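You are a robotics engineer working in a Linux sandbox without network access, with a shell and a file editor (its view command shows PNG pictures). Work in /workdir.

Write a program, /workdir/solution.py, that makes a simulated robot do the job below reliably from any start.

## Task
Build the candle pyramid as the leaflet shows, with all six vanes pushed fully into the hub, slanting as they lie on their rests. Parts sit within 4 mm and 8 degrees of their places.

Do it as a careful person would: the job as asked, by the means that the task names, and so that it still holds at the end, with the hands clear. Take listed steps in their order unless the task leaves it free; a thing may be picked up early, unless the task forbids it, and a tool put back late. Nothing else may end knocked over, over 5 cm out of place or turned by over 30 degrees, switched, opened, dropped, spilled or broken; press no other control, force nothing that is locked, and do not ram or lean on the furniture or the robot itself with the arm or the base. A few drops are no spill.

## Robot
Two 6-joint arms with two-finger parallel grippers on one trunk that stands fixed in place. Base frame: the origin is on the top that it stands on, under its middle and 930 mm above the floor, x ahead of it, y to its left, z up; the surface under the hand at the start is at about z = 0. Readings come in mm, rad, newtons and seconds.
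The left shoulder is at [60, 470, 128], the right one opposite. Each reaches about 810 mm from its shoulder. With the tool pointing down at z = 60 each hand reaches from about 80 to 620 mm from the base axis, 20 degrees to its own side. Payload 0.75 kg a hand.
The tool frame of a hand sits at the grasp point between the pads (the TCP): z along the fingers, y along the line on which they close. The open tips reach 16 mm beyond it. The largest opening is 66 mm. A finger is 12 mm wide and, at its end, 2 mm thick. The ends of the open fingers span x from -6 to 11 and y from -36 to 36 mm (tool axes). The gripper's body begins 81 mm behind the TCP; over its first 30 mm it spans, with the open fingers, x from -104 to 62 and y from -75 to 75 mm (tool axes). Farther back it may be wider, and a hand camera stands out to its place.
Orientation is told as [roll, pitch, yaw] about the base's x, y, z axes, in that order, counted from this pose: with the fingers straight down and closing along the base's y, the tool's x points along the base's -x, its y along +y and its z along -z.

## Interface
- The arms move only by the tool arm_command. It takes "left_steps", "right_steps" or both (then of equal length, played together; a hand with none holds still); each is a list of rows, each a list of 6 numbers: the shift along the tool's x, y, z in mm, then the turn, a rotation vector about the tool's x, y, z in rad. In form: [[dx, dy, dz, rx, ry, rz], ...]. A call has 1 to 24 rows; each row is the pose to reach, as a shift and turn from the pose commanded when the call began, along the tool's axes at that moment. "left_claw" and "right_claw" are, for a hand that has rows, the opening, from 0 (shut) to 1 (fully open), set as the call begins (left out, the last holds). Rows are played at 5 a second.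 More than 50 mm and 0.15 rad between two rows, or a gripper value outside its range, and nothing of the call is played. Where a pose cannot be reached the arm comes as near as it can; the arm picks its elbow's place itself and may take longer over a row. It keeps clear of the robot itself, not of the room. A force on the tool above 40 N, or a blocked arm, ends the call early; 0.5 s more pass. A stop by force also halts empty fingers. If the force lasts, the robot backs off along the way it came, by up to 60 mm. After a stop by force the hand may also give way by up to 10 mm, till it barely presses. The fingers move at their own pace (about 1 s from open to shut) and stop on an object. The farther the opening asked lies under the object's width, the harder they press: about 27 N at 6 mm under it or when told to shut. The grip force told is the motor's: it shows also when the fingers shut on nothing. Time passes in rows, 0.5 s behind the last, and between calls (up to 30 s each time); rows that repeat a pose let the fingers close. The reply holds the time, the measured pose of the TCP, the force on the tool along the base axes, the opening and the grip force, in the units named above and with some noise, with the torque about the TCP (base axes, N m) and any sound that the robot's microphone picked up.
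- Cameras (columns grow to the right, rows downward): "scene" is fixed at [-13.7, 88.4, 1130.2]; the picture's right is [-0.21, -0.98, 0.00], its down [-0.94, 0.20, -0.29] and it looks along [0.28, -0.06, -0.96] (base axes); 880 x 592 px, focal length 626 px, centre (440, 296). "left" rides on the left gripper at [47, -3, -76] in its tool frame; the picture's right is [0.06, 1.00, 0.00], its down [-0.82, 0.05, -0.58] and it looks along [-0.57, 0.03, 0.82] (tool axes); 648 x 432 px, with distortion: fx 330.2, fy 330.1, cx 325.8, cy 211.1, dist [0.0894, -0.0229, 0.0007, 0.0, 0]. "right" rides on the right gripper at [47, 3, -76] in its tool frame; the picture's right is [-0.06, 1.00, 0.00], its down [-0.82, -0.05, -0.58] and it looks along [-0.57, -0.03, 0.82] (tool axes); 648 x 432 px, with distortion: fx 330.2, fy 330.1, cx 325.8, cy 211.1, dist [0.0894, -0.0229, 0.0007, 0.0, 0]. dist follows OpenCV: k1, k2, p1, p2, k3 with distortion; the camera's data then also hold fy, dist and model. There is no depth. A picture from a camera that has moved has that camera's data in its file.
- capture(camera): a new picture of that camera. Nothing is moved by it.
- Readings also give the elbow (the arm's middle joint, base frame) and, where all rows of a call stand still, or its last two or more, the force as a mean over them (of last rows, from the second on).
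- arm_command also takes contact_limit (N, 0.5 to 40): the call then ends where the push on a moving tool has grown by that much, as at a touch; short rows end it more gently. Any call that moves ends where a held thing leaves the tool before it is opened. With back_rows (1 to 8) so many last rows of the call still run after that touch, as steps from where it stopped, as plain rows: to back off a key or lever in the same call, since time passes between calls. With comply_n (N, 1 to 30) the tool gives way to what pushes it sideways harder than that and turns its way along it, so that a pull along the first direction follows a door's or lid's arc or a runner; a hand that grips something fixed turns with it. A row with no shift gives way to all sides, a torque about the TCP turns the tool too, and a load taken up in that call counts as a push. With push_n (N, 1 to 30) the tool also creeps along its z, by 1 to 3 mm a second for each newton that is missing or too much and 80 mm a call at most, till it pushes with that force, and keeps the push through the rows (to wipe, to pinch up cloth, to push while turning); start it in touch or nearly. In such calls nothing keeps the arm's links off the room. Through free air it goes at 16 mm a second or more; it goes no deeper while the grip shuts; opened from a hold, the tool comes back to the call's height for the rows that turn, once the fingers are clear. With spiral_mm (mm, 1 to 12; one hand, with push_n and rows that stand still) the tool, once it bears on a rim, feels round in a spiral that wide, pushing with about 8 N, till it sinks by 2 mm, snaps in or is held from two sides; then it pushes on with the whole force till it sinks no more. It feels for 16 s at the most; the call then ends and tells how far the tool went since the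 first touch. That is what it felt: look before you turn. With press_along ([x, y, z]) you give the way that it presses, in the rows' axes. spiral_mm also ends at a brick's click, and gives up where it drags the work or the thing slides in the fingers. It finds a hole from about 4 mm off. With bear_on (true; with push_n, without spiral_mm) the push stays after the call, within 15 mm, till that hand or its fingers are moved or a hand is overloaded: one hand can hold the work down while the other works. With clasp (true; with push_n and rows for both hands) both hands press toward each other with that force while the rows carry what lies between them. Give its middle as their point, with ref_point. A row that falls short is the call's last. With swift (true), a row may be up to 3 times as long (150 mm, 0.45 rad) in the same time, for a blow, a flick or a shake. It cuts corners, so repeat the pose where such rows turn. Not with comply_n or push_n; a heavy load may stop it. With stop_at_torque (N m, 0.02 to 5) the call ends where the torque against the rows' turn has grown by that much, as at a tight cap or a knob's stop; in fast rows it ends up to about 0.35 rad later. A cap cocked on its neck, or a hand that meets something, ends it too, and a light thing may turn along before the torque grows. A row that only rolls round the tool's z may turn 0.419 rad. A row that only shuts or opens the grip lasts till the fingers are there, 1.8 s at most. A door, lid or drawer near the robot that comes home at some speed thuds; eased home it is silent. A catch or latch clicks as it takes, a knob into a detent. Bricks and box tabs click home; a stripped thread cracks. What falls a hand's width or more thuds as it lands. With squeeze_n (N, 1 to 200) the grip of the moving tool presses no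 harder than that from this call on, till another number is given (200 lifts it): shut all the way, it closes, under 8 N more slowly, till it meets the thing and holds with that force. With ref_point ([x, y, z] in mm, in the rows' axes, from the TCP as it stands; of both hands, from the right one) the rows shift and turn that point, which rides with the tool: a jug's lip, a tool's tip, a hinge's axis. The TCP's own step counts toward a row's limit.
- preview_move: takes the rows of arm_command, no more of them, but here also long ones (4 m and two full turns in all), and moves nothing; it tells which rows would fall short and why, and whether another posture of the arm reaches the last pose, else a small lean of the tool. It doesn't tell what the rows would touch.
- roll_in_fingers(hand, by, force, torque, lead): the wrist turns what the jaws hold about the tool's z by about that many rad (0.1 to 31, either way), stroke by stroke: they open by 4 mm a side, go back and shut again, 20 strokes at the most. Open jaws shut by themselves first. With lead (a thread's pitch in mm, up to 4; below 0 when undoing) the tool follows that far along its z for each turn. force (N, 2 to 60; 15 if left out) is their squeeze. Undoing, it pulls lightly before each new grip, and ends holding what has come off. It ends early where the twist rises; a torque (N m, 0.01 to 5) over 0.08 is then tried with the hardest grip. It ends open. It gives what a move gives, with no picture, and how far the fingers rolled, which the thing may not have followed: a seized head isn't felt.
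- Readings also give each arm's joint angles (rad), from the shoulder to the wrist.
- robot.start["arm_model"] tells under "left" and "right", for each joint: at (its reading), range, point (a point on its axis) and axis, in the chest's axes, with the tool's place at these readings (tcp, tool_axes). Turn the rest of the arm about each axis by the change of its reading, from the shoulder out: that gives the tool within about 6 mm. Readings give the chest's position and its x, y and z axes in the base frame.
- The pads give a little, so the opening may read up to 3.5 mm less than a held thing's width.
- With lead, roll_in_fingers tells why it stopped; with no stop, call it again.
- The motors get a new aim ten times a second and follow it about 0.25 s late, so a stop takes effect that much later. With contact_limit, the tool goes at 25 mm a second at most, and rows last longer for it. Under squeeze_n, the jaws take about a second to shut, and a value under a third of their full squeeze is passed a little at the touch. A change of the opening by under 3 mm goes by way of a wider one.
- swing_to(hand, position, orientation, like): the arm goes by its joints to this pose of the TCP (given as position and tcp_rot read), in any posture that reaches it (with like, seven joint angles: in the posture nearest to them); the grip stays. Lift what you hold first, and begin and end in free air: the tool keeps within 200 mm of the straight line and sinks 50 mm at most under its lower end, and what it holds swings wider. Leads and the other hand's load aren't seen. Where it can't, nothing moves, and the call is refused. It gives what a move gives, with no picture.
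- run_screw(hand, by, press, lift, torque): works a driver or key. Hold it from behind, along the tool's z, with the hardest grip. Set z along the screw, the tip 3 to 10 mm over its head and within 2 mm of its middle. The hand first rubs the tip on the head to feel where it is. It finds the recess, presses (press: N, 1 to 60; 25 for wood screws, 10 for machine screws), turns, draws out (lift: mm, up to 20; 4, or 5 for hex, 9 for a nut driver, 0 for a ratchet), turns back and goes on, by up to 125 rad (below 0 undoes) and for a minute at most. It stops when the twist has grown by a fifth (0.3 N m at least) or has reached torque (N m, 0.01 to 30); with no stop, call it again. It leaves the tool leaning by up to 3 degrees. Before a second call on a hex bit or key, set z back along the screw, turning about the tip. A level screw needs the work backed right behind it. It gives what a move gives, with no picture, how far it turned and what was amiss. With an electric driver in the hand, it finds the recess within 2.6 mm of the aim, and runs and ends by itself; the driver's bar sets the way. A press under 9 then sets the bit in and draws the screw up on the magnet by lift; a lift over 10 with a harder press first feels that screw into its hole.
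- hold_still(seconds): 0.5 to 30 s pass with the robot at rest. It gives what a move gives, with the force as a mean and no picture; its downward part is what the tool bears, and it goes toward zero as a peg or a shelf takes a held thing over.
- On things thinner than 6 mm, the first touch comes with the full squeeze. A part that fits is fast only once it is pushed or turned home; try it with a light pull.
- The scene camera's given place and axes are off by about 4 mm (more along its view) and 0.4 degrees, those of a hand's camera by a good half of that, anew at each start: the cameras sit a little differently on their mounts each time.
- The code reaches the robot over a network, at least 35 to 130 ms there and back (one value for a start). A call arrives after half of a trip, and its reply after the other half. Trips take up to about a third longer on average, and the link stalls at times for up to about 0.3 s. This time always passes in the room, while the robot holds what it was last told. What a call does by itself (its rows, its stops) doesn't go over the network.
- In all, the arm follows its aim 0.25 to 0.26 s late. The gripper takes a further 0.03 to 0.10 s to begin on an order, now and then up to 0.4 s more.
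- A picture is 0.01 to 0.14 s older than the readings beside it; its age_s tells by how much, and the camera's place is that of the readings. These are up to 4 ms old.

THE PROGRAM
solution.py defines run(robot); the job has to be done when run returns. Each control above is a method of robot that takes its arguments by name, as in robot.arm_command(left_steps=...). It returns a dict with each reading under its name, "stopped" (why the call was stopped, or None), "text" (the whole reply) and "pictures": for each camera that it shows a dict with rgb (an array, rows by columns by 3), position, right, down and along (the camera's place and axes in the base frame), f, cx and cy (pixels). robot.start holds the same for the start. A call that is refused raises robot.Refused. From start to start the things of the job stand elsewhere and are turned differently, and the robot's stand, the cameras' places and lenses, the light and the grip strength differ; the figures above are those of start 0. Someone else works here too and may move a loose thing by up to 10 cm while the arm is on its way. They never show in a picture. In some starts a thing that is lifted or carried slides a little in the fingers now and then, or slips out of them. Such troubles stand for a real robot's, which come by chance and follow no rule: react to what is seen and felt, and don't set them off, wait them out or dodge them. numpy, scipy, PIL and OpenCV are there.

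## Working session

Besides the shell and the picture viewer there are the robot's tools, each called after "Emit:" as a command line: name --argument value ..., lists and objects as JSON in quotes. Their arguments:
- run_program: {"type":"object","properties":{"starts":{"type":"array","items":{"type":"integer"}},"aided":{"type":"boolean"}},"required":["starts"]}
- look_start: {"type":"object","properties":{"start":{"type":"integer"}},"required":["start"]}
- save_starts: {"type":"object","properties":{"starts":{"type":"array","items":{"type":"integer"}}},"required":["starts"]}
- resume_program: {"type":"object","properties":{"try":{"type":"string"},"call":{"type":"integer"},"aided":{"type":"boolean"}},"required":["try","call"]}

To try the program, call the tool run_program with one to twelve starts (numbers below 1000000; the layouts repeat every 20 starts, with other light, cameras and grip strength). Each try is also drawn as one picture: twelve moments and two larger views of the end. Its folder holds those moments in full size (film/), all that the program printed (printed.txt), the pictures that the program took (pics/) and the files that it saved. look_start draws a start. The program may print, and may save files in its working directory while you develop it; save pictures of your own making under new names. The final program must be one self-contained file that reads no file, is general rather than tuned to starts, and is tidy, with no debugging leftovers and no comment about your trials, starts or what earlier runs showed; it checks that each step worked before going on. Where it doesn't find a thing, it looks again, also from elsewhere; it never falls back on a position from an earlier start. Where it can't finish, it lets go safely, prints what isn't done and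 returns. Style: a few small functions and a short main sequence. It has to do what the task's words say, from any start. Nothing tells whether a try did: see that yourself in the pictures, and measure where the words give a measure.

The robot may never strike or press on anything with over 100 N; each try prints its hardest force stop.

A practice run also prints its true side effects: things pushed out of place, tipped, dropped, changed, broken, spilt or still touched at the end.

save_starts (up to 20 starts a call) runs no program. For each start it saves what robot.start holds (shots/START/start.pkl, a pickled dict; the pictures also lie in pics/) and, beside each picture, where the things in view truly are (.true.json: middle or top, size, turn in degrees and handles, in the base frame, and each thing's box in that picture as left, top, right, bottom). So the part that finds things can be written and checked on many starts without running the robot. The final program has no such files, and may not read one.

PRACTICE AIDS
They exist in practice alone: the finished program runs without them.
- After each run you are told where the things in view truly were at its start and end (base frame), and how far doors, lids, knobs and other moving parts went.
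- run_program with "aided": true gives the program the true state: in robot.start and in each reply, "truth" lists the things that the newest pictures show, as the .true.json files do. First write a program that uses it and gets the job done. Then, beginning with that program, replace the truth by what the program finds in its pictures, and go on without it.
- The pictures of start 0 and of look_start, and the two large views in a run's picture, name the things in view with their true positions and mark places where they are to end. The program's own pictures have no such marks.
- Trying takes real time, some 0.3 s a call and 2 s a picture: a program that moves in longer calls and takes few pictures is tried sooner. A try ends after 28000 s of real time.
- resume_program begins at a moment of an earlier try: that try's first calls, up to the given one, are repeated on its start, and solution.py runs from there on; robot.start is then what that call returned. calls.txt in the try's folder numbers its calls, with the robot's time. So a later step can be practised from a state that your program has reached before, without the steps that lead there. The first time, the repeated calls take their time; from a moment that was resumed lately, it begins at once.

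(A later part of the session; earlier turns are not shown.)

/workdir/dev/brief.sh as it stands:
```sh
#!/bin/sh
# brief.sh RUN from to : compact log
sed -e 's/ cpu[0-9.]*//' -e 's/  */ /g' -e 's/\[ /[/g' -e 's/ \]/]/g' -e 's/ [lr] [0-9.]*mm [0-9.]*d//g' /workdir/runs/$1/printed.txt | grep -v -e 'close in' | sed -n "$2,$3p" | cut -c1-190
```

```bash
cd /workdir; n=$(grep -n "before vane 10" runs/016_start20/printed.txt | head -1 | cut -d: -f1); dev/brief.sh 016_start20 $((n-3)) $((n+105)) | sed -e 's/marks [0-9./]*//' -e 's/ t[0-9]* / /'
```

```text
 peek148 c544 | hub 0.84/314 d1.0,0.2 => short 0.5 aside 1.4 rot [-0.3 0.3 0.2] 
 look149 c550  | hub 0.90/340 d2.6,0.7 [0.7 -0.7 166.1] tilt0.4 yaw165.3
 judged hub True short 0.1 aside 0.5 turned 0.4
== state before vane 10 call 550 t664
 grasp vane right [40. -130. 30.] tilt0.0 yaw-90.0 az90 lean20 dn cost 1.4
 look150 c552  | vane 0.92/117 d1.0,0.9 [39.9 -129.6 29.1] tilt0.8 yaw-90.4
 gripped 6.7
 run_in 12 miss [-0.2 -0.5 -1.6]
 look151 c562  | vane 0.88/249 d1.1,1.2 [-25.3 -25.6 194.8] tilt4.3 yaw-134.3 | hub 0.91/182 d0.5,1.0 [-0.3 -0. 166.2] tilt0.8 yaw165.4
 run_in 4 miss [-0.7 0.2 0.4]
 look152 c565  | vane 0.88/249 d0.1,0.2 [-19.5 -18.3 186.] tilt4.7 yaw-134.6 | hub 0.92/178 d0.3,0.4 [-0.6 0.2 166.3] tilt0.9 yaw165.0
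 run_in -3.5 miss [-0.2 -0.2 0.7]
 peek153 c568 | vane 0.81/206 d1.0,0.1 | hub 0.79/198 d1.8,2.6 => short 12.8 aside 0.2 rot [-0. 2.3 0.1] 
 look154 c571  | vane 0.81/225 d0.4,0.3 [-21.1 -20.3 176.1] tilt1.1 yaw-134.7 | hub 0.87/193 d0.3,0.6 [-0.6 0.1 166.3] tilt1.1 yaw164.4
 run_in 4 miss [-0.1 -0.7 -0.8]
 look155 c574  | vane 0.90/252 d0.1,0.1 [-19.5 -19.1 184.9] tilt4.4 yaw-135.7 | hub 0.93/186 d0.1,0.3 [-0.7 0.1 166.3] tilt1.0 yaw164.5
 run_in -3.5 miss [-0.6 1.3 1.1]
 peek156 c577 | vane 0.84/212 d0.4,0.4 | hub 0.87/222 d2.5,2.8 => short 12.3 aside 0.4 rot [-0.6 3.2 2.2] REJECTED
 look157 c580  | vane 0.78/218 d0.1,0.2 [-21.4 -19.9 176.4] tilt0.9 yaw-137.4 | hub 0.88/198 d0.2,0.3 [-0.7 0.3 166.4] tilt1.1 yaw162.6
 run_in 4 miss [-0.4 -0.3 0.1]
 look158 c583  | vane 0.87/242 d0.1,0.2 [-20.2 -18.1 185.9] tilt4.5 yaw-137.5 | hub 0.93/185 d0.1,0.4 [-0.7 0.4 166.4] tilt0.9 yaw162.9
 run_in -3.5 miss [0.2 -0.3 1.5]
 peek159 c586 | vane 0.85/216 d0.7,0.1 | hub 0.86/215 d0.8,2.4 => short 10.8 aside 0.4 rot [-0. 2.5 -0.4] 
 peek160 c589 | vane 0.72/183 d0.4,0.2 | hub 0.88/185 d0.2,1.9 => short 3.5 aside 0.1 rot [0. -0.3 2.] 
 peek161 c592 | vane 0.78/187 d0.6,0.1 | hub 0.81/161 d1.8,1.2 => short -0.6 aside 0.5 rot [0.5 0.2 -0.9] REJECTED
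 look162 c595  | vane 0.78/218 d0.3,0.1 [-20. -18. 177.3] tilt1.2 yaw-137.9 | hub 0.87/185 d0.3,2.8 [-0.4 0.2 166.3] tilt0.9 yaw165.2
 run_in 4 miss [-0.4 -0. -0.5]
 look163 c598  | vane 0.88/249 d0.1,0.2 [-19.3 -18.7 185.] tilt4.3 yaw-134.7 | hub 0.89/178 d0.2,0.2 [-0.7 0.4 166.4] tilt0.9 yaw165.4
 run_in -3.5 miss [0.2 0.1 1.1]
 peek164 c601 | vane 0.82/205 d0.6,0.3 | hub 0.80/202 d1.6,2.5 => short 11.6 aside 0.1 rot [0.1 2.6 1.3] 
 peek165 c604 | vane 0.73/187 d0.8,0.1 | hub 0.85/210 d0.4,2.4 => short 3.8 aside 0.6 rot [0.5 -2.2 -0.7] 
 peek166 c607 | vane 0.76/187 d0.7,0.3 | hub 0.83/187 d1.0,1.9 => short -0.5 aside 0.3 rot [0.8 -1.4 0.1] 
 swing 61
 peek167 c611 | vane 0.79/127 d1.3,0.5 | hub 0.80/173 d1.9,2.3 => short 2.1 aside 0.7 rot [0.2 -0.6 -1.6] 
 peek168 c615 | vane 0.79/125 d1.7,0.2 | hub 0.76/173 d1.2,2.7 => short 1.3 aside 0.7 rot [-0.2 -2.7 -0.9] 
 peek169 c619 | vane 0.79/125 d1.2,0.2 | hub 0.85/207 d1.5,2.4 => short 0.6 aside 0.5 rot [0.2 -2.3 -0.6] 
 look170 c625  | vane 0.97/193 d2.0,5.2 [3. -7.9 177.4] tilt5.0 yaw-71.1 | hub 0.86/392 d0.8,3.0 [-0.2 0.6 166.3] tilt2.7 yaw-130.1
 judged vane True short 0.3 aside 0.5 turned 2.5
== state before vane 11 call 625 t738
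 grasp vane right [-30. -130. 30.] tilt0.0 yaw-90.0 az90 lean20 dn cost 1.5
 look171 c627  | vane 0.90/114 d0.9,0.6 [-30.3 -129.8 29.2] tilt0.4 yaw-90.5
 gripped 6.6
 run_in 12 miss [-1.1 -1.1 -1.7]
 look172 c637  | vane 0.86/219 d0.9,1.7 [-23.5 -28.2 194.6] tilt5.6 yaw-130.0 | hub 0.93/201 d0.4,1.2 [-0.4 0.9 166.3] tilt3.7 yaw-129.4
 run_in 4 miss [1.1 -0.8 -0.3]
 look173 c640  | vane 0.87/226 d0.0,0.1 [-15.8 -21.2 184.5] tilt7.1 yaw-129.7 | hub 0.91/202 d0.1,0.4 [-0.4 0.9 166.4] tilt3.8 yaw-129.0
 run_in -3.5 miss [0.1 0.1 2.1]
 peek174 c643 | vane 0.84/181 d0.9,0.3 | hub 0.92/205 d1.5,1.0 => short 12.3 aside 0.1 rot [-0.7 4.3 0.7] 
 peek175 c646 | vane 0.79/169 d1.0,0.3 | hub 0.88/196 d0.2,0.9 => short 5.3 aside 0.4 rot [-0.4 -0.5 0.1] 
 peek176 c649 | vane 0.80/155 d0.6,0.3 | hub 0.86/165 d3.9,1.1 => short 2.6 aside 0.7 rot [-1. 0. 0.7] REJECTED
 look177 c652  | vane 0.71/177 d0.3,0.4 [-16.3 -20.5 178.2] tilt3.7 yaw-130.9 | hub 0.18/34 d2.8,7.7 [-1.1 0.1 163.8] tilt4.7 yaw-138.1
 run_in 4 miss [-0.9 0.8 0.9]
 look178 c655  | vane 0.84/172 d0.5,0.5 [-20.2 -17.8 183.1] tilt7.1 yaw-138.4 | hub 0.91/173 d2.8,1.4 [-0.9 1. 166.4] tilt4.4 yaw-136.8
 run_in -3.5 miss [0.2 0.8 1.6]
 peek179 c658 | vane 0.84/180 d0.4,0.1 | hub 0.90/185 d3.4,1.6 => short 13.1 aside 0.2 rot [-1.3 3.8 -0.1] REJECTED
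 look180 c661  | vane 0.84/187 d0.1,0.3 [-22.1 -19.3 176.5] tilt4.2 yaw-136.3 | hub 0.83/196 d0.2,2.5 [-0.7 1.2 166.5] tilt3.9 yaw-137.1
 run_in 4 miss [-1.1 -0.4 -1.8]
 look181 c664  | vane 0.84/183 d0.1,0.2 [-20.9 -18.4 182.6] tilt7.7 yaw-137.2 | hub 0.90/192 d0.1,0.6 [-0.6 1.2 166.5] tilt4.1 yaw-136.6
 run_in -3.5 miss [0.3 0.9 2.]
 peek182 c667 | vane 0.84/181 d0.5,0.2 | hub 0.85/188 d2.3,1.6 => short 12.1 aside 0.4 rot [-0.5 5.2 1.6] REJECTED
 look183 c670  | vane 0.81/183 d0.1,0.1 [-21.1 -18.6 176.5] tilt4.2 yaw-138.3 | hub 0.86/204 d0.2,1.9 [-0.4 1.2 166.5] tilt3.9 yaw-136.3
 run_in 4 miss [1. -0.5 0.2]
 look184 c673  | vane 0.82/180 d0.1,0.1 [-18.7 -18.6 184.3] tilt7.8 yaw-136.4 | hub 0.88/177 d0.1,0.3 [-0.5 1.3 166.4] tilt3.9 yaw-136.5
 run_in -3.5 miss [0. 1.8 2.3]
 peek185 c676 | vane 0.84/184 d0.4,0.6 | hub 0.91/200 d2.4,2.3 => short 11.8 aside 0.4 rot [-1.1 5.7 2.4] REJECTED
 look186 c679  | vane 0.82/186 d0.2,0.3 [-21.8 -18.3 176.3] tilt3.8 yaw-138.9 | hub 0.85/196 d0.3,1.2 [-0.3 1.2 166.4] tilt3.7 yaw-137.7
 run_in 4 miss [-0.4 0.2 0.3]
 look187 c682  | vane 0.88/195 d0.4,0.3 [-20.2 -17.3 183.9] tilt8.0 yaw-138.0 | hub 0.90/190 d0.1,0.5 [-0.4 1.3 166.3] tilt3.8 yaw-138.2
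 run_in -3.5 miss [1. 0.5 2.1]
 peek188 c685 | vane 0.80/176 d0.5,0.1 | hub 0.87/187 d2.4,0.8 => short 12.0 aside 0.1 rot [0.1 5.1 -0.7] REJECTED
 look189 c688  | vane 0.82/182 d0.3,0.2 [-21.6 -19.1 176.1] tilt3.6 yaw-137.5 | hub 0.84/196 d0.2,1.4 [-0.3 1.2 166.4] tilt3.7 yaw-136.1
Setback: the vane does not go into its hole
== state before vane 11 call 688 t800
 run_in 12 miss [-0.4 -0.1 -0.2]
 look190 c693  | vane 0.80/179 d0.1,0.1 [-25.6 -24.2 194.2] tilt8.3 yaw-136.0 | hub 0.95/197 d0.2,0.6 [-0.5 1.3 166.4] tilt3.9 yaw-136.5
 run_in 4 miss [-0.4 0.4 -1.6]
 look191 c696  | vane 0.79/165 d0.1,0.1 [-20. -17.9 182.7] tilt7.8 yaw-136.5 | hub 0.95/210 d0.1,0.2 [-0.4 1.3 166.4] tilt3.9 yaw-136.5
 run_in -3.5 miss [-0.8 -1.3 1.1]
 peek192 c699 | vane 0.81/190 d0.4,0.2 | hub 0.93/206 d1.3,1.0 => short 12.8 aside 1.1 rot [-0.5 5.4 1.1] 
 look193 c702  | vane 0.79/173 d0.2,0.2 [-22. -20.8 176.4] tilt3.9 yaw-137.3 | hub 0.92/221 d0.1,0.2 [-0.6 1.4 166.5] tilt4.0 yaw-137.1
 run_in 4 miss [-0.5 -0.9 -0.6]
 look194 c705  | vane 0.77/157 d0.1,0.1 [-20.5 -19.1 183.7] tilt8.2 yaw-137.2 | hub 0.95/204 d0.1,0.9 [-0.4 1.4 166.5] tilt4.0 yaw-136.2
 run_in -3.5 miss [0.6 -0.5 1.9]
 peek195 c708 | vane 0.81/193 d0.4,0.4 | hub 0.95/207 d2.0,0.9 => short 12.5 aside 0.5 rot [0.7 5.5 -0.6] 
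 look196 c711  | vane 0.77/172 d0.0,0.4 [-20.1 -19.4 175.8] tilt4.2 yaw-135.5 | hub 0.90/217 d0.0,0.5 [-0.4 1.4 166.5] tilt4.0 yaw-135.0
 run_in 4 miss [-1. -0.4 -0.4]
 look197 c714  | vane 0.78/158 d0.1,0.1 [-20.4 -18.8 183.7] tilt8.1 yaw-135.1 | hub 0.95/206 d0.3,0.2 [-0.6 1.6 166.5] tilt4.2 yaw-135.0
 run_in -3.5 miss [0.9 0.1 2.1]
 peek198 c717 | vane 0.84/194 d0.6,0.2 | hub 0.92/199 d2.1,0.6 => short 12.1 aside 0.2 rot [-0. 5.5 -0.1] 
 peek199 c720 | vane 0.79/149 d0.6,1.0 | hub 0.95/195 d0.4,1.0 => short 4.8 aside 0.4 rot [-0.8 0.5 -0.3] 
 peek200 c723 | vane 0.80/136 d0.7,0.6 | hub 0.93/185 d1.1,1.6 => short -0.3 aside 0.4 rot [1.1 0.8 -1.] 
 swing 62
 peek201 c727 | vane 0.73/104 d1.2,0.4 | hub 0.87/195 d0.6,1.1 => short 2.0 aside 0.4 rot [0. 0.5 1.] 
 peek202 c731 | vane 0.79/112 d1.7,0.6 | hub 0.92/196 d1.1,3.4 => short 3.6 aside 0.7 rot [0.3 -0. 3.6] 
 peek203 c735 | vane 0.77/111 d1.4,0.5 | hub 0.92/187 d2.2,1.2 => short 4.2 aside 1.2 rot [0.5 0.3 1.3] REJECTED
 look204 c738  | vane 0.58/100 d0.5,0.5 [3.2 -24.5 177.9] tilt4.3 yaw-76.2 | hub 0.21/44 d1.1,6.2 [-1.8 -0.4 167.] tilt2.8 yaw-82.5
 run_in 4 miss [0.7 -1. -0.8]
 look205 c741  | vane 0.76/147 d0.4,0.3 [2.6 -28.7 183.5] tilt6.6 yaw-82.5 | hub 0.92/199 d1.5,2.8 [-0.8 0.8 166.5] tilt3.5 yaw-79.8
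 run_in -3.5 miss [0.7 -1.9 1.7]
 peek206 c744 | vane 0.72/129 d1.0,0.1 | hub 0.92/198 d0.6,0.5 => short 13.5 aside 0.3 rot [0.2 4.6 0.2] 
 look207 c747  | vane 0.73/129 d0.1,0.1 [4.5 -30.1 175.8] tilt3.6 yaw-79.9 | hub 0.89/215 d0.3,1.8 [-0.6 1. 166.5] tilt3.5 yaw-79.2
 run_in 4 miss [0.3 -0.8 0.]
 look208 c750  | vane 0.80/142 d0.2,0.0 [4.8 -27.2 183.9] tilt8.3 yaw-79.2 | hub 0.92/198 d0.1,0.7 [-0.7 0.9 166.4] tilt3.8 yaw-79.8
 run_in -3.5 miss [0.8 -1.2 1.7]
 peek209 c753 | vane 0.75/134 d1.5,0.2 | hub 0.86/189 d1.6,1.1 => short 14.3 aside 0.6 rot [-0.2 5.5 0.7] 
 look210 c756  | vane 0.73/135 d0.1,0.5 [3.1 -29.5 175.3] tilt3.3 yaw-80.9 | hub 0.89/219 d0.3,1.4 [-0.4 0.9 166.5] tilt3.5 yaw-79.4
 run_in 4 miss [0. -0.6 0.2]
 look211 c759  | vane 0.81/147 d0.1,0.1 [4.9 -27.2 184.2] tilt8.2 yaw-79.6 | hub 0.92/199 d0.2,0.7 [-0.6 0.9 166.5] tilt3.7 yaw-80.1
 run_in -3.5 miss [1.1 -1.1 1.8]
```

```bash
cd /workdir; for s in 23 27; do n=$(grep -n "before vane 10" runs/016_start$s/printed.txt | head -1 | cut -d: -f1); dev/brief.sh 016_start$s $((n+4)) $((n+22)) | sed -e 's/marks [0-9./]*//' -e 's/ t[0-9]* / /'; done; python3 -c "
import cv2,numpy as np
cv2.imwrite('/tmp/v.png',np.vstack([cv2.imread('runs/016_start20/L%03d.jpg'%k) for k in (173,176,177)]))"
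```

```text
 run_in 12 miss [-0.6 -1. -0.7]
 look189 c676  | vane 0.71/203 d1.5,0.3 [-18.5 -30.7 196.2] tilt4.4 yaw-119.5 | hub 0.89/177 d0.6,0.4 [-0.1 0.5 166.3] tilt0.7 yaw0.2
 run_in 4 miss [-0.3 0.3 -1.4]
 look190 c679  | vane 0.78/223 d0.0,0.2 [-13.7 -21.1 184.7] tilt4.5 yaw-119.8 | hub 0.89/176 d0.2,0.6 [-0.3 0.4 166.3] tilt1.0 yaw-0.4
 run_in -3.5 miss [-0.6 -0.5 0.5]
 peek191 c682 | vane 0.72/194 d1.2,0.4 | hub 0.87/210 d0.3,5.0 => short 10.4 aside 0.3 rot [-0.1 2.3 4.5] 
 peek192 c685 | vane 0.72/194 d1.3,0.6 | hub 0.92/167 d0.8,3.7 => short 2.5 aside 0.9 rot [0.3 1.1 3.5] 
 peek193 c688 | vane 0.74/188 d0.6,0.2 | hub 0.89/154 d2.1,1.4 => short 0.2 aside 0.6 rot [-0.3 0.4 1.3] REJECTED
 look194 c691  | vane 0.67/187 d0.1,0.5 [-15.7 -19. 178.4] tilt0.6 yaw-129.8 | hub 0.13/26 d1.8,2.5 [-0.8 0.4 164.5] tilt1.4 yaw-7.2
 run_in 4 miss [0.3 -1.2 1.]
 look195 c694  | vane 0.76/208 d0.3,0.4 [-16.4 -20.7 184.8] tilt4.7 yaw-127.0 | hub 0.19/35 d2.1,1.1 [-1.9 0.7 162.6] tilt1.0 yaw-8.0
 run_in -3.5 miss [-0.4 0.7 -1.3]
 peek196 c697 | vane 0.71/178 d1.0,0.4 | hub 0.26/52 d6.0,3.6 => short 15.3 aside 4.1 rot [-0.8 5.6 3.6] REJECTED
 look197 c700  | vane 0.78/192 d0.4,0.5 [-21. -19.6 173.4] tilt1.1 yaw-131.9 | hub 0.22/52 d1.0,5.8 [-2.9 1.1 162.6] tilt2.5 yaw-16.6
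 run_in 4 miss [0.2 0.6 -0.6]
 look198 c703  | vane 0.77/202 d0.3,0.2 [-21.9 -14.7 182.6] tilt3.0 yaw-136.5 | hub 0.26/58 d0.4,1.6 [-3.3 1. 162.4] tilt2.4 yaw-17.6
 run_in -3.5 miss [-1. 0.5 -0.2]
 peek199 c706 | vane 0.66/145 d0.6,0.3 | hub 0.25/53 d4.6,3.4 => short 9.6 aside 2.6 rot [-0.1 5.6 -3.3] REJECTED
 look200 c709  | vane 0.76/185 d0.3,0.3 [-23.5 -17.2 174.3] tilt2.4 yaw-134.3 | hub 0.23/60 d1.7,1.0 [-3.5 1.6 160.9] tilt2.8 yaw-15.3
 run_in 12 miss [-1. 1.1 -0.6]
 look113 c454  | vane 0.69/186 d1.7,0.6 [-26.6 -22.6 195.8] tilt6.2 yaw-135.3 | hub 0.92/182 d0.5,1.3 [-0. 0.3 166.1] tilt0.2 yaw165.0
 run_in 4 miss [-0.2 -0.9 -1.]
 look114 c457  | vane 0.70/191 d0.1,0.2 [-18.8 -18.1 184.3] tilt4.8 yaw-135.0 | hub 0.93/189 d0.2,0.2 [-0.2 0.4 166.2] tilt0.2 yaw165.1
 run_in -3.5 miss [-0.3 -0.5 1.4]
 peek115 c460 | vane 0.72/156 d1.0,0.2 | hub 0.82/210 d1.0,2.8 => short 11.5 aside 0.6 rot [-0.6 3.1 1.9] 
 peek116 c463 | vane 0.74/161 d1.5,0.6 | hub 0.81/204 d1.7,1.9 => short 5.9 aside 0.2 rot [-0.5 -2.4 -0.4] 
 peek117 c466 | vane 0.75/158 d1.0,0.1 | hub 0.83/170 d5.4,1.4 => short 3.0 aside 0.2 rot [-0.7 0. 1.3] REJECTED
 look118 c469  | vane 0.72/174 d0.4,0.5 [-20.3 -16.2 176.] tilt0.9 yaw-137.8 | hub 0.86/199 d0.3,3.5 [0. 0.2 166.2] tilt0.4 yaw158.4
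 run_in 4 miss [-0.6 1.1 1.2]
 look119 c472  | vane 0.73/186 d0.3,0.2 [-20.9 -14.3 187.1] tilt4.6 yaw-141.3 | hub 0.95/187 d0.0,0.4 [0. 0.2 166.2] tilt0.3 yaw158.0
 run_in -3.5 miss [0.3 -1.3 1.]
 peek120 c475 | vane 0.74/164 d0.8,0.2 | hub 0.77/210 d1.5,2.8 => short 11.7 aside 0.4 rot [-0.3 3. -1.2] 
 peek121 c478 | vane 0.73/150 d1.0,0.4 | hub 0.75/206 d1.4,2.4 => short 5.6 aside 0.1 rot [-0.6 -2.7 -0.3] 
 peek122 c481 | vane 0.75/156 d0.7,0.2 | hub 0.86/170 d2.5,1.9 => short 2.3 aside 0.0 rot [-0. -1.8 1.6] REJECTED
 look123 c484  | vane 0.60/150 d0.6,0.4 [-18.5 -16. 178.] tilt0.1 yaw-141.8 | hub 0.14/29 d0.7,2.5 [-0.1 -0.2 165.7] tilt0.3 yaw155.8
 run_in 4 miss [1.5 -2.4 2.3]
 look124 c487  | vane 0.68/175 d0.1,0.5 [-20.1 -16.7 187.] tilt5.2 yaw-144.1 | hub 0.08/17 d0.7,1.1 [0.3 0.2 165.9] tilt0.5 yaw156.9
 run_in -3.5 miss [-1.5 0. -3.5]
```

View /tmp/v.png

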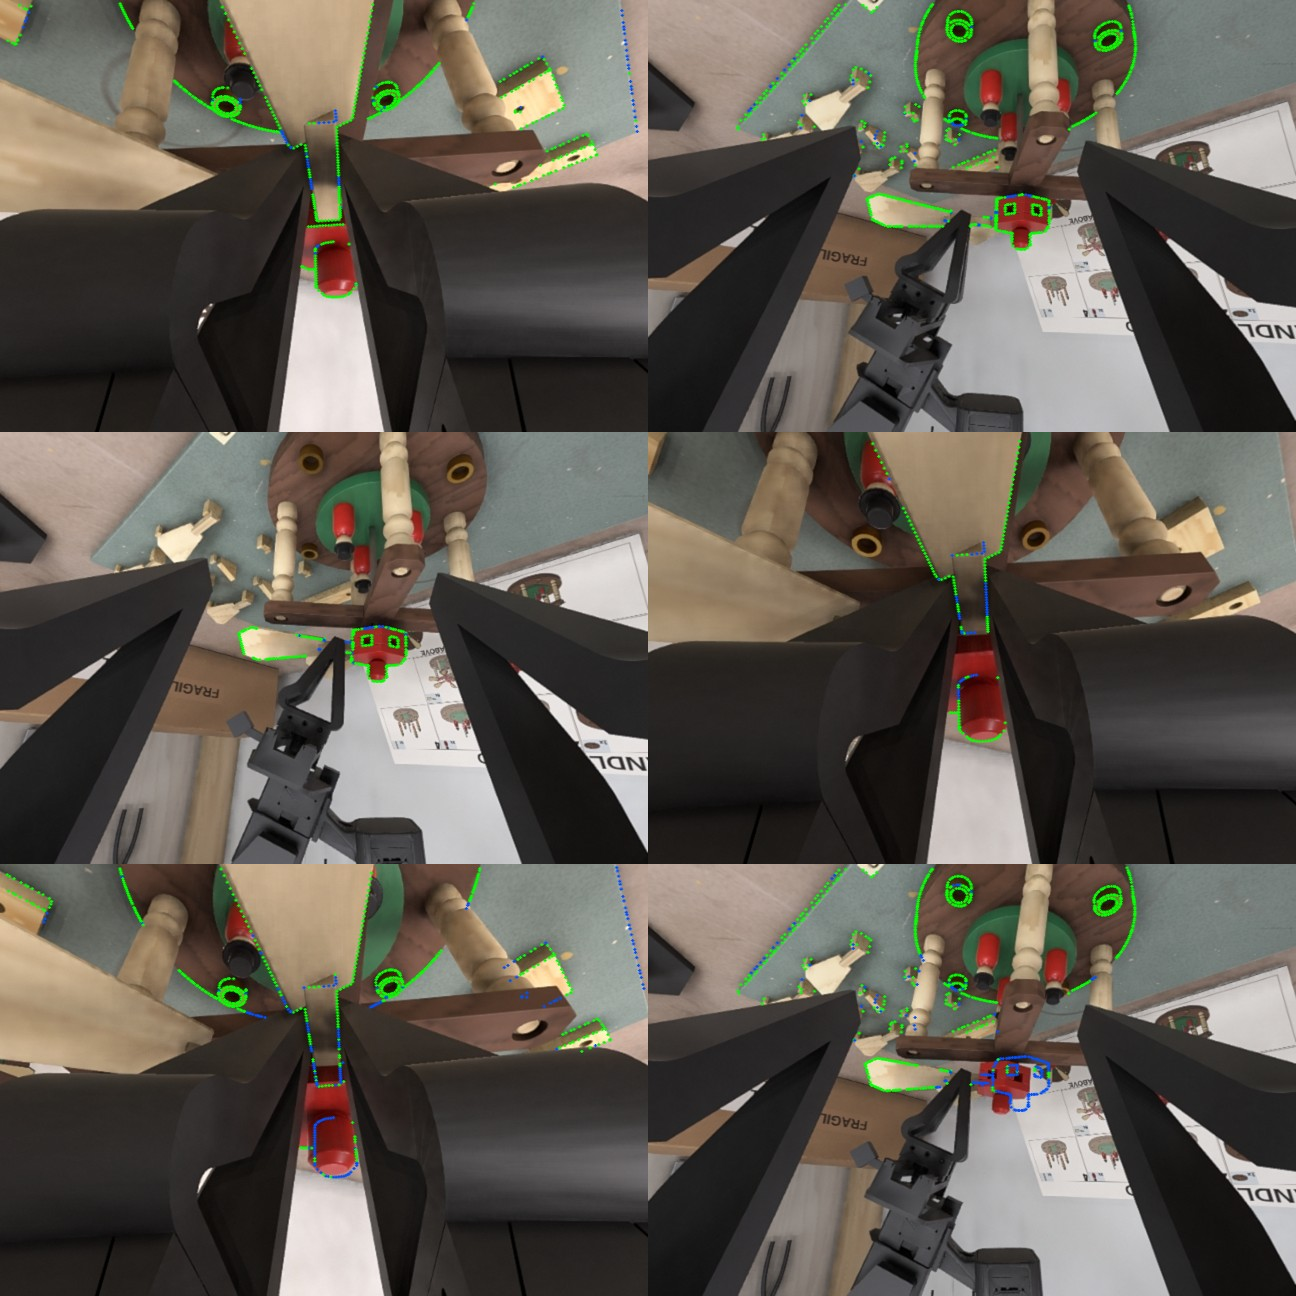

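```bash
cd /workdir; ls; wc -l src/*.py dev/*.py; cat src/a_geom.py src/e_arm.py
```

```text
__pycache__
bak
dev
pics
runs
shots
solution.py
src
start0
    88 src/a_geom.py
   197 src/b_shape.py
   143 src/c_model.py
   256 src/d_fit.py
   204 src/e_arm.py
   119 src/f_parts.py
   182 src/g_bench.py
   276 src/h_plan.py
   249 src/i_hands.py
   171 src/j_job.py
     8 dev/a_ctl.py
    13 dev/base0.py
   111 dev/debug.py
     4 dev/dump.py
     3 dev/dv.py
    25 dev/e_ctl.py
    28 dev/e_fric.py
    69 dev/fake.py
    12 dev/fk.py
    20 dev/kin0.py
    13 dev/land.py
    12 dev/lay.py
    14 dev/mont.py
    34 dev/p1.py
     1 dev/params.py
    38 dev/plan.py
    16 dev/plot.py
    56 dev/pmodel.py
    41 dev/prof.py
    20 dev/replay.py
    11 dev/state.py
    23 dev/t1.py
    15 dev/t10.py
    18 dev/t11.py
    18 dev/t12.py
    24 dev/t13.py
    23 dev/t14.py
    23 dev/t2.py
    38 dev/t3.py
    12 dev/t4.py
    13 dev/t5.py
    26 dev/t6.py
    18 dev/t7.py
    14 dev/t8.py
    22 dev/t9.py
    18 dev/tools.py
    47 dev/x1.py
    62 dev/x2.py
  2848 total
import collections
import functools
import itertools

import cv2
import numpy as np
from scipy.sparse.csgraph import dijkstra
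from scipy.spatial import ConvexHull
from scipy.spatial.transform import Rotation

rad, deg = np.radians, np.degrees
X, Y, Z = np.eye(3)


class Failed(Exception):
    """A step did not work; the message says what was seen or felt."""


# ---------------------------------------------------------------- poses (4 x 4, mm)

def unit(v):
    return v / np.maximum(np.linalg.norm(v, axis=-1, keepdims=True), 1e-12)


def norm(v):
    return float(np.linalg.norm(v))


def wrap(angle, period=2 * np.pi):
    return (angle + period / 2) % period - period / 2


def pose(p=(0, 0, 0), R=None):
    T = np.eye(4)
    T[:3, 3] = p
    if R is not None:
        T[:3, :3] = R
    return T


def rot(v):
    return cv2.Rodrigues(np.asarray(v, float))[0]


def turn(v):
    return pose(R=rot(v))


def inv(T):
    return pose(-T[:3, :3].T @ T[:3, 3], T[:3, :3].T)


def apply(T, points):
    return np.asarray(points, float) @ T[:3, :3].T + T[:3, 3]


def step(v):
    """The pose for a shift and a rotation vector."""
    return pose(v[:3], rot(v[3:]))


def offset(A, B):
    """Shift and rotation vector that lead from A to B, along A's axes."""
    D = inv(A) @ B
    return np.r_[D[:3, 3], Rotation.from_matrix(D[:3, :3]).as_rotvec()]


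def shifted(T, v):
    return pose(T[:3, 3] + v, T[:3, :3])


def rot_between(a, b):
    axis = np.cross(a, b)
    if norm(axis) < 1e-9 and a @ b < 0:
        return rot(np.pi * unit(np.cross(a, [0.6, 0.8, 0.01])))
    return rot(unit(axis) * np.arctan2(norm(axis), a @ b))


def angle_between(a, b):
    return deg(np.arctan2(norm(np.cross(a, b)), a @ b))


def heading(v):
    return np.arctan2(v[1], v[0])


def level(angle):
    return np.array([np.cos(angle), np.sin(angle), 0.0])


# ---------------------------------------------------------------- the arms

UPPER_ARM, FOREARM, HAND, BEND = 305.85, 300.0, 199.75, np.arctan2(59.55, 300)
LOWEST = np.array([-3.0, -1.75, 0.36, -3.0, 0.2, -3.0])
HIGHEST = np.array([3.0, 1.18, 2.95, 3.0, 2.1, 3.0])
PARKED = rad([0, -48, 124, 0, 85, 0])
POINTING_DOWN = np.diag([-1.0, 1.0, -1.0])
FULL_OPENING = 66.0


def tool_axes(azimuth, lean=0, roll=0):
    """Fingers that lean from straight down toward the azimuth, then roll (degrees)."""
    return rot(rad(azimuth) * Z) @ rot(-rad(lean) * Y) @ POINTING_DOWN @ rot(rad(roll) * Z)


def links(q):
    """The upper arm, forearm and tool for these joint angles, from the shoulder."""
    swing = rot(q[0] * Z)
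    upper, fore = swing @ rot((q[1] + BEND) * Y), swing @ rot((q[1] + q[2]) * Y)
    elbow, tool = UPPER_ARM * upper[:, 2], fore @ rot(q[3] * Z) @ rot(q[4] * Y) @ rot(q[5] * Z)
    return pose(R=upper), pose(elbow, fore), pose(elbow + FOREARM * fore[:, 2] + HAND * tool[:, 2], tool)


def joints(T):
    """The joint angles for one or many tool poses; the elbow is past its limit where they are out of reach."""
    R = T[..., :3, :3]
    x, y, z = np.moveaxis(T[..., :3, 3] - HAND * R[..., 2], -1, 0)
    cos = (x * x + y * y + z * z - UPPER_ARM ** 2 - FOREARM ** 2) / (2 * UPPER_ARM * FOREARM)
    swing, bend = np.arctan2(y, x), np.arccos(np.clip(cos, -1, 1))
    upper = np.arctan2(np.hypot(x, y), z) - np.arctan2(FOREARM * np.sin(bend), UPPER_ARM + FOREARM * np.cos(bend))
    out = np.stack([np.cos(swing), np.sin(swing), 0 * swing], -1)
    along = out * np.sin(upper + bend)[..., None] + Z * np.cos(upper + bend)[..., None]
    aside = np.cross(Z, out)
    M = np.stack([np.cross(aside, along), aside, along], -2) @ R
    return np.stack([swing, upper - BEND, bend + BEND, np.arctan2(M[..., 1, 2], M[..., 0, 2]),
                     np.arccos(np.clip(M[..., 2, 2], -1, 1)), np.arctan2(M[..., 2, 1], -M[..., 2, 0])], -1)


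def within_limits(q):
    return np.all((q > LOWEST) & (q < HIGHEST), -1)


def sag_and_friction(q):
    """By how much the joints give under the arm's weight, and by how much they trail when they move."""
    fore = np.sin(q[1] + q[2])
    load = max(np.sin(q[1] + BEND) + 0.55 * fore, 0)
    return rad([0, load, 0.55 * fore, 0, 0.1, 0]), rad([0.28, 0.15 + 0.45 * load, 0.42 * fore, 0.13, 0.15, 0.35])


class Arm:
    """One arm: where it truly is, learnt from its camera, and moves that allow for its soft joints."""

    def __init__(self, robot, name, stand):
        self.robot, self.name, self.stand = robot, name, stand
        self.side = 1 if name == 'left' else -1
        self.shoulder = pose([60, 470 * self.side, 128])
        self.error = np.zeros(18)           # of the shoulder's pose, the joints' zeros and the tool's pose
        self.covariance = np.diag(np.r_[9, 9, 6, rad([0.4, 0.4, 0.4, 1.5, 1.5, 1.5, 2.5, 2.5, 2.5]),
                                        1.5, 1.5, 1.5, rad([0.3, 0.3, 0.3])] ** 2)
        self.upper, self.fore = Frame(pose(), link_shape()), Frame(pose(), link_shape())
        self.hand = Frame(pose(), gripper_shape())
        self.fingers = [Frame(pose(), finger_shape(side), self.hand) for side in (1, -1)]
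        self.bodies = [*self.fingers, self.hand, self.fore, self.upper]
        self.camera = Frame(inv(self.tool_reading(robot.start)) @ camera_pose(robot.start['pictures'][name]))
        self.nominal_camera = self.camera.T
        self.aim, self.held, self.q = None, None, None
        self.way = np.zeros(6)
        self.read(robot.start)

    def tool_reading(self, reply):
        R = Rotation.from_euler('xyz', reply[self.name + '_tcp_rot']).as_matrix()
        return pose(reply[self.name + '_position'], R @ POINTING_DOWN)

    def read(self, reply):
        self.width, self.force = reply[self.name + '_gripper_width'], np.array(reply[self.name + '_wrist_force'])
        self.take_reading(self.tool_reading(reply))

    def take_reading(self, T):
        q = joints(inv(self.shoulder) @ T)
        moved = 0 if self.q is None else min(norm(q - self.q), 1.0)
        self.covariance[12:, 12:] += spread(0.3, 0.06) ** 2 * moved
        self.q = q
        self.show()

    def root(self, error):
        return self.stand.T @ self.shoulder @ step(error[:6])

    def tool(self, q=None, error=None):
        """The tool's true pose at these joint readings."""
        q, error = self.q if q is None else q, self.error if error is None else error
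        return self.root(error) @ links(q + error[6:12])[2] @ step(error[12:])

    def joints_for(self, T):
        return joints(inv(self.root(self.error)) @ T @ inv(step(self.error[12:]))) - self.error[6:12]

    def show(self, q=None, width=None):
        """Set the arm's bodies as they would stand at these joints, or as they stand now."""
        q, width = self.q if q is None else q, self.width if width is None else width
        self.upper.T, self.fore.T, hand = (self.root(self.error) @ T for T in links(q + self.error[6:12]))
        self.hand.T = hand @ step(self.error[12:])
        for finger, side in zip(self.fingers, (1, -1)):
            finger.T = pose([0, side * width / 2, 0])

    def doubt(self):
        """How the tool's pose hangs on the errors, and its covariance."""
        T = self.tool()
        A = np.array([offset(T, self.tool(error=self.error + 1e-5 * d)) for d in np.eye(18)]).T / 1e-5
        return A, A @ self.covariance @ A.T + spread(0.15, 0.03) ** 2

    def learn(self, T, covariance):
        """Take in the tool's pose as a picture has shown it."""
        A, before = self.doubt()
        gain = self.covariance @ A.T @ np.linalg.inv(before)
        self.error = self.error + gain @ offset(self.tool(), T)
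        self.covariance = self.covariance - gain @ (before - covariance) @ gain.T
        self.show()

    def call(self, control, **arguments):
        try:
            reply = control(**arguments)
        except self.robot.Refused as refusal:
            self.aim = None
            raise Failed(f'the {self.name} arm refused a move: {refusal}')
        self.read(reply)
        return reply

    def command(self, rows, **options):
        reply = self.call(self.robot.arm_command, **{self.name + '_steps': np.asarray(rows, float).tolist()}, **options)
        if reply['stopped']:
            self.aim = None
            self.call(self.robot.hold_still, seconds=1)
        if self.held and self.width < 0.45 * self.held.kind.width:
            part, self.held = self.held, None
            part.lose()
            raise Failed(f'the {part.kind.name} left the fingers')
        if reply['stopped']:
            raise Failed(f"the {self.name} arm was stopped: {reply['stopped']}")

    def take_up(self):
        """Make the commanded pose known again, with the hand staying about where it is."""
        q = self.q - sag_and_friction(self.q)[0]
        T = self.shoulder @ links(q)[2]
        angles = Rotation.from_matrix(T[:3, :3] @ POINTING_DOWN).as_euler('xyz')
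        self.call(self.robot.swing_to, hand=self.name, position=T[:3, 3].tolist(), orientation=angles.tolist())
        self.aim, self.way = q, np.zeros(6)

    def send(self, aims):
        for first in range(0, len(aims), 24):
            start, chunk = links(self.aim)[2], aims[first:first + 24]
            self.aim = chunk[-1]
            self.command([offset(start, links(q)[2]) for q in chunk])

    def follow(self, path, pace=45.0):
        """Go through these joint positions, by no more than `pace` mm a row."""
        if self.aim is None:
            self.take_up()
        aims, last = [self.aim], self.q
        for q in path:
            sag, friction = sag_and_friction(q)
            self.way = np.clip(self.way + (q - last) / rad(0.15), -1, 1)
            aims += subdivide(aims[-1], q - sag + friction * self.way, pace)
            last = q
        self.send(aims[1:])

    def reach(self, poses):
        path = self.joints_for(np.array(poses))
        if not within_limits(path).all():
            raise Failed(f'the {self.name} arm cannot reach')
        return path

    def move(self, T, pace):
        """Go straight to a tool pose."""
        start = self.tool()
        v = offset(start, T)
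        count = int(max(norm(v[:3]) / (0.7 * pace), norm(v[3:]) / 0.1)) + 1
        self.follow(self.reach([start @ step(v * (k + 1) / count) for k in range(count)]), pace)

    def run_up(self, T, way):
        """Come to a pose along `way` with every joint moving, so that friction leaves much the same miss each time."""
        line = self.reach([shifted(T, -way * back) for back in (32, 24, 17, 11, 7, 3, 0)])
        span = line[-1] - line[0]
        extra = np.sign(span) * np.maximum(rad([0.5, 0.9, 0.7, 0.6, 0.6, 0.8]) - abs(span), 0)
        path = line - np.outer([1, 0.65, 0.3, 0, 0, 0, 0], extra)
        self.follow([line[2], path[0], *path])

    def ease(self):
        """Stop pressing and stay."""
        self.way = np.zeros(6)
        self.follow([self.q])

    def grip(self, width):
        self.command(np.zeros((1, 6)), **{self.name + '_claw': width / FULL_OPENING})


def subdivide(a, b, pace):
    """Joint positions from a to b that are each within a row's step of the last."""
    for count in itertools.count(1):
        path = np.linspace(a, b, count + 1)
        tools = [links(q)[2] for q in path]
        steps = np.array([offset(A, B) for A, B in zip(tools, tools[1:])]).reshape(-1, 2, 3)
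        if np.all(np.linalg.norm(steps, axis=2) < [pace, 0.14]):
            return list(path[1:])
```

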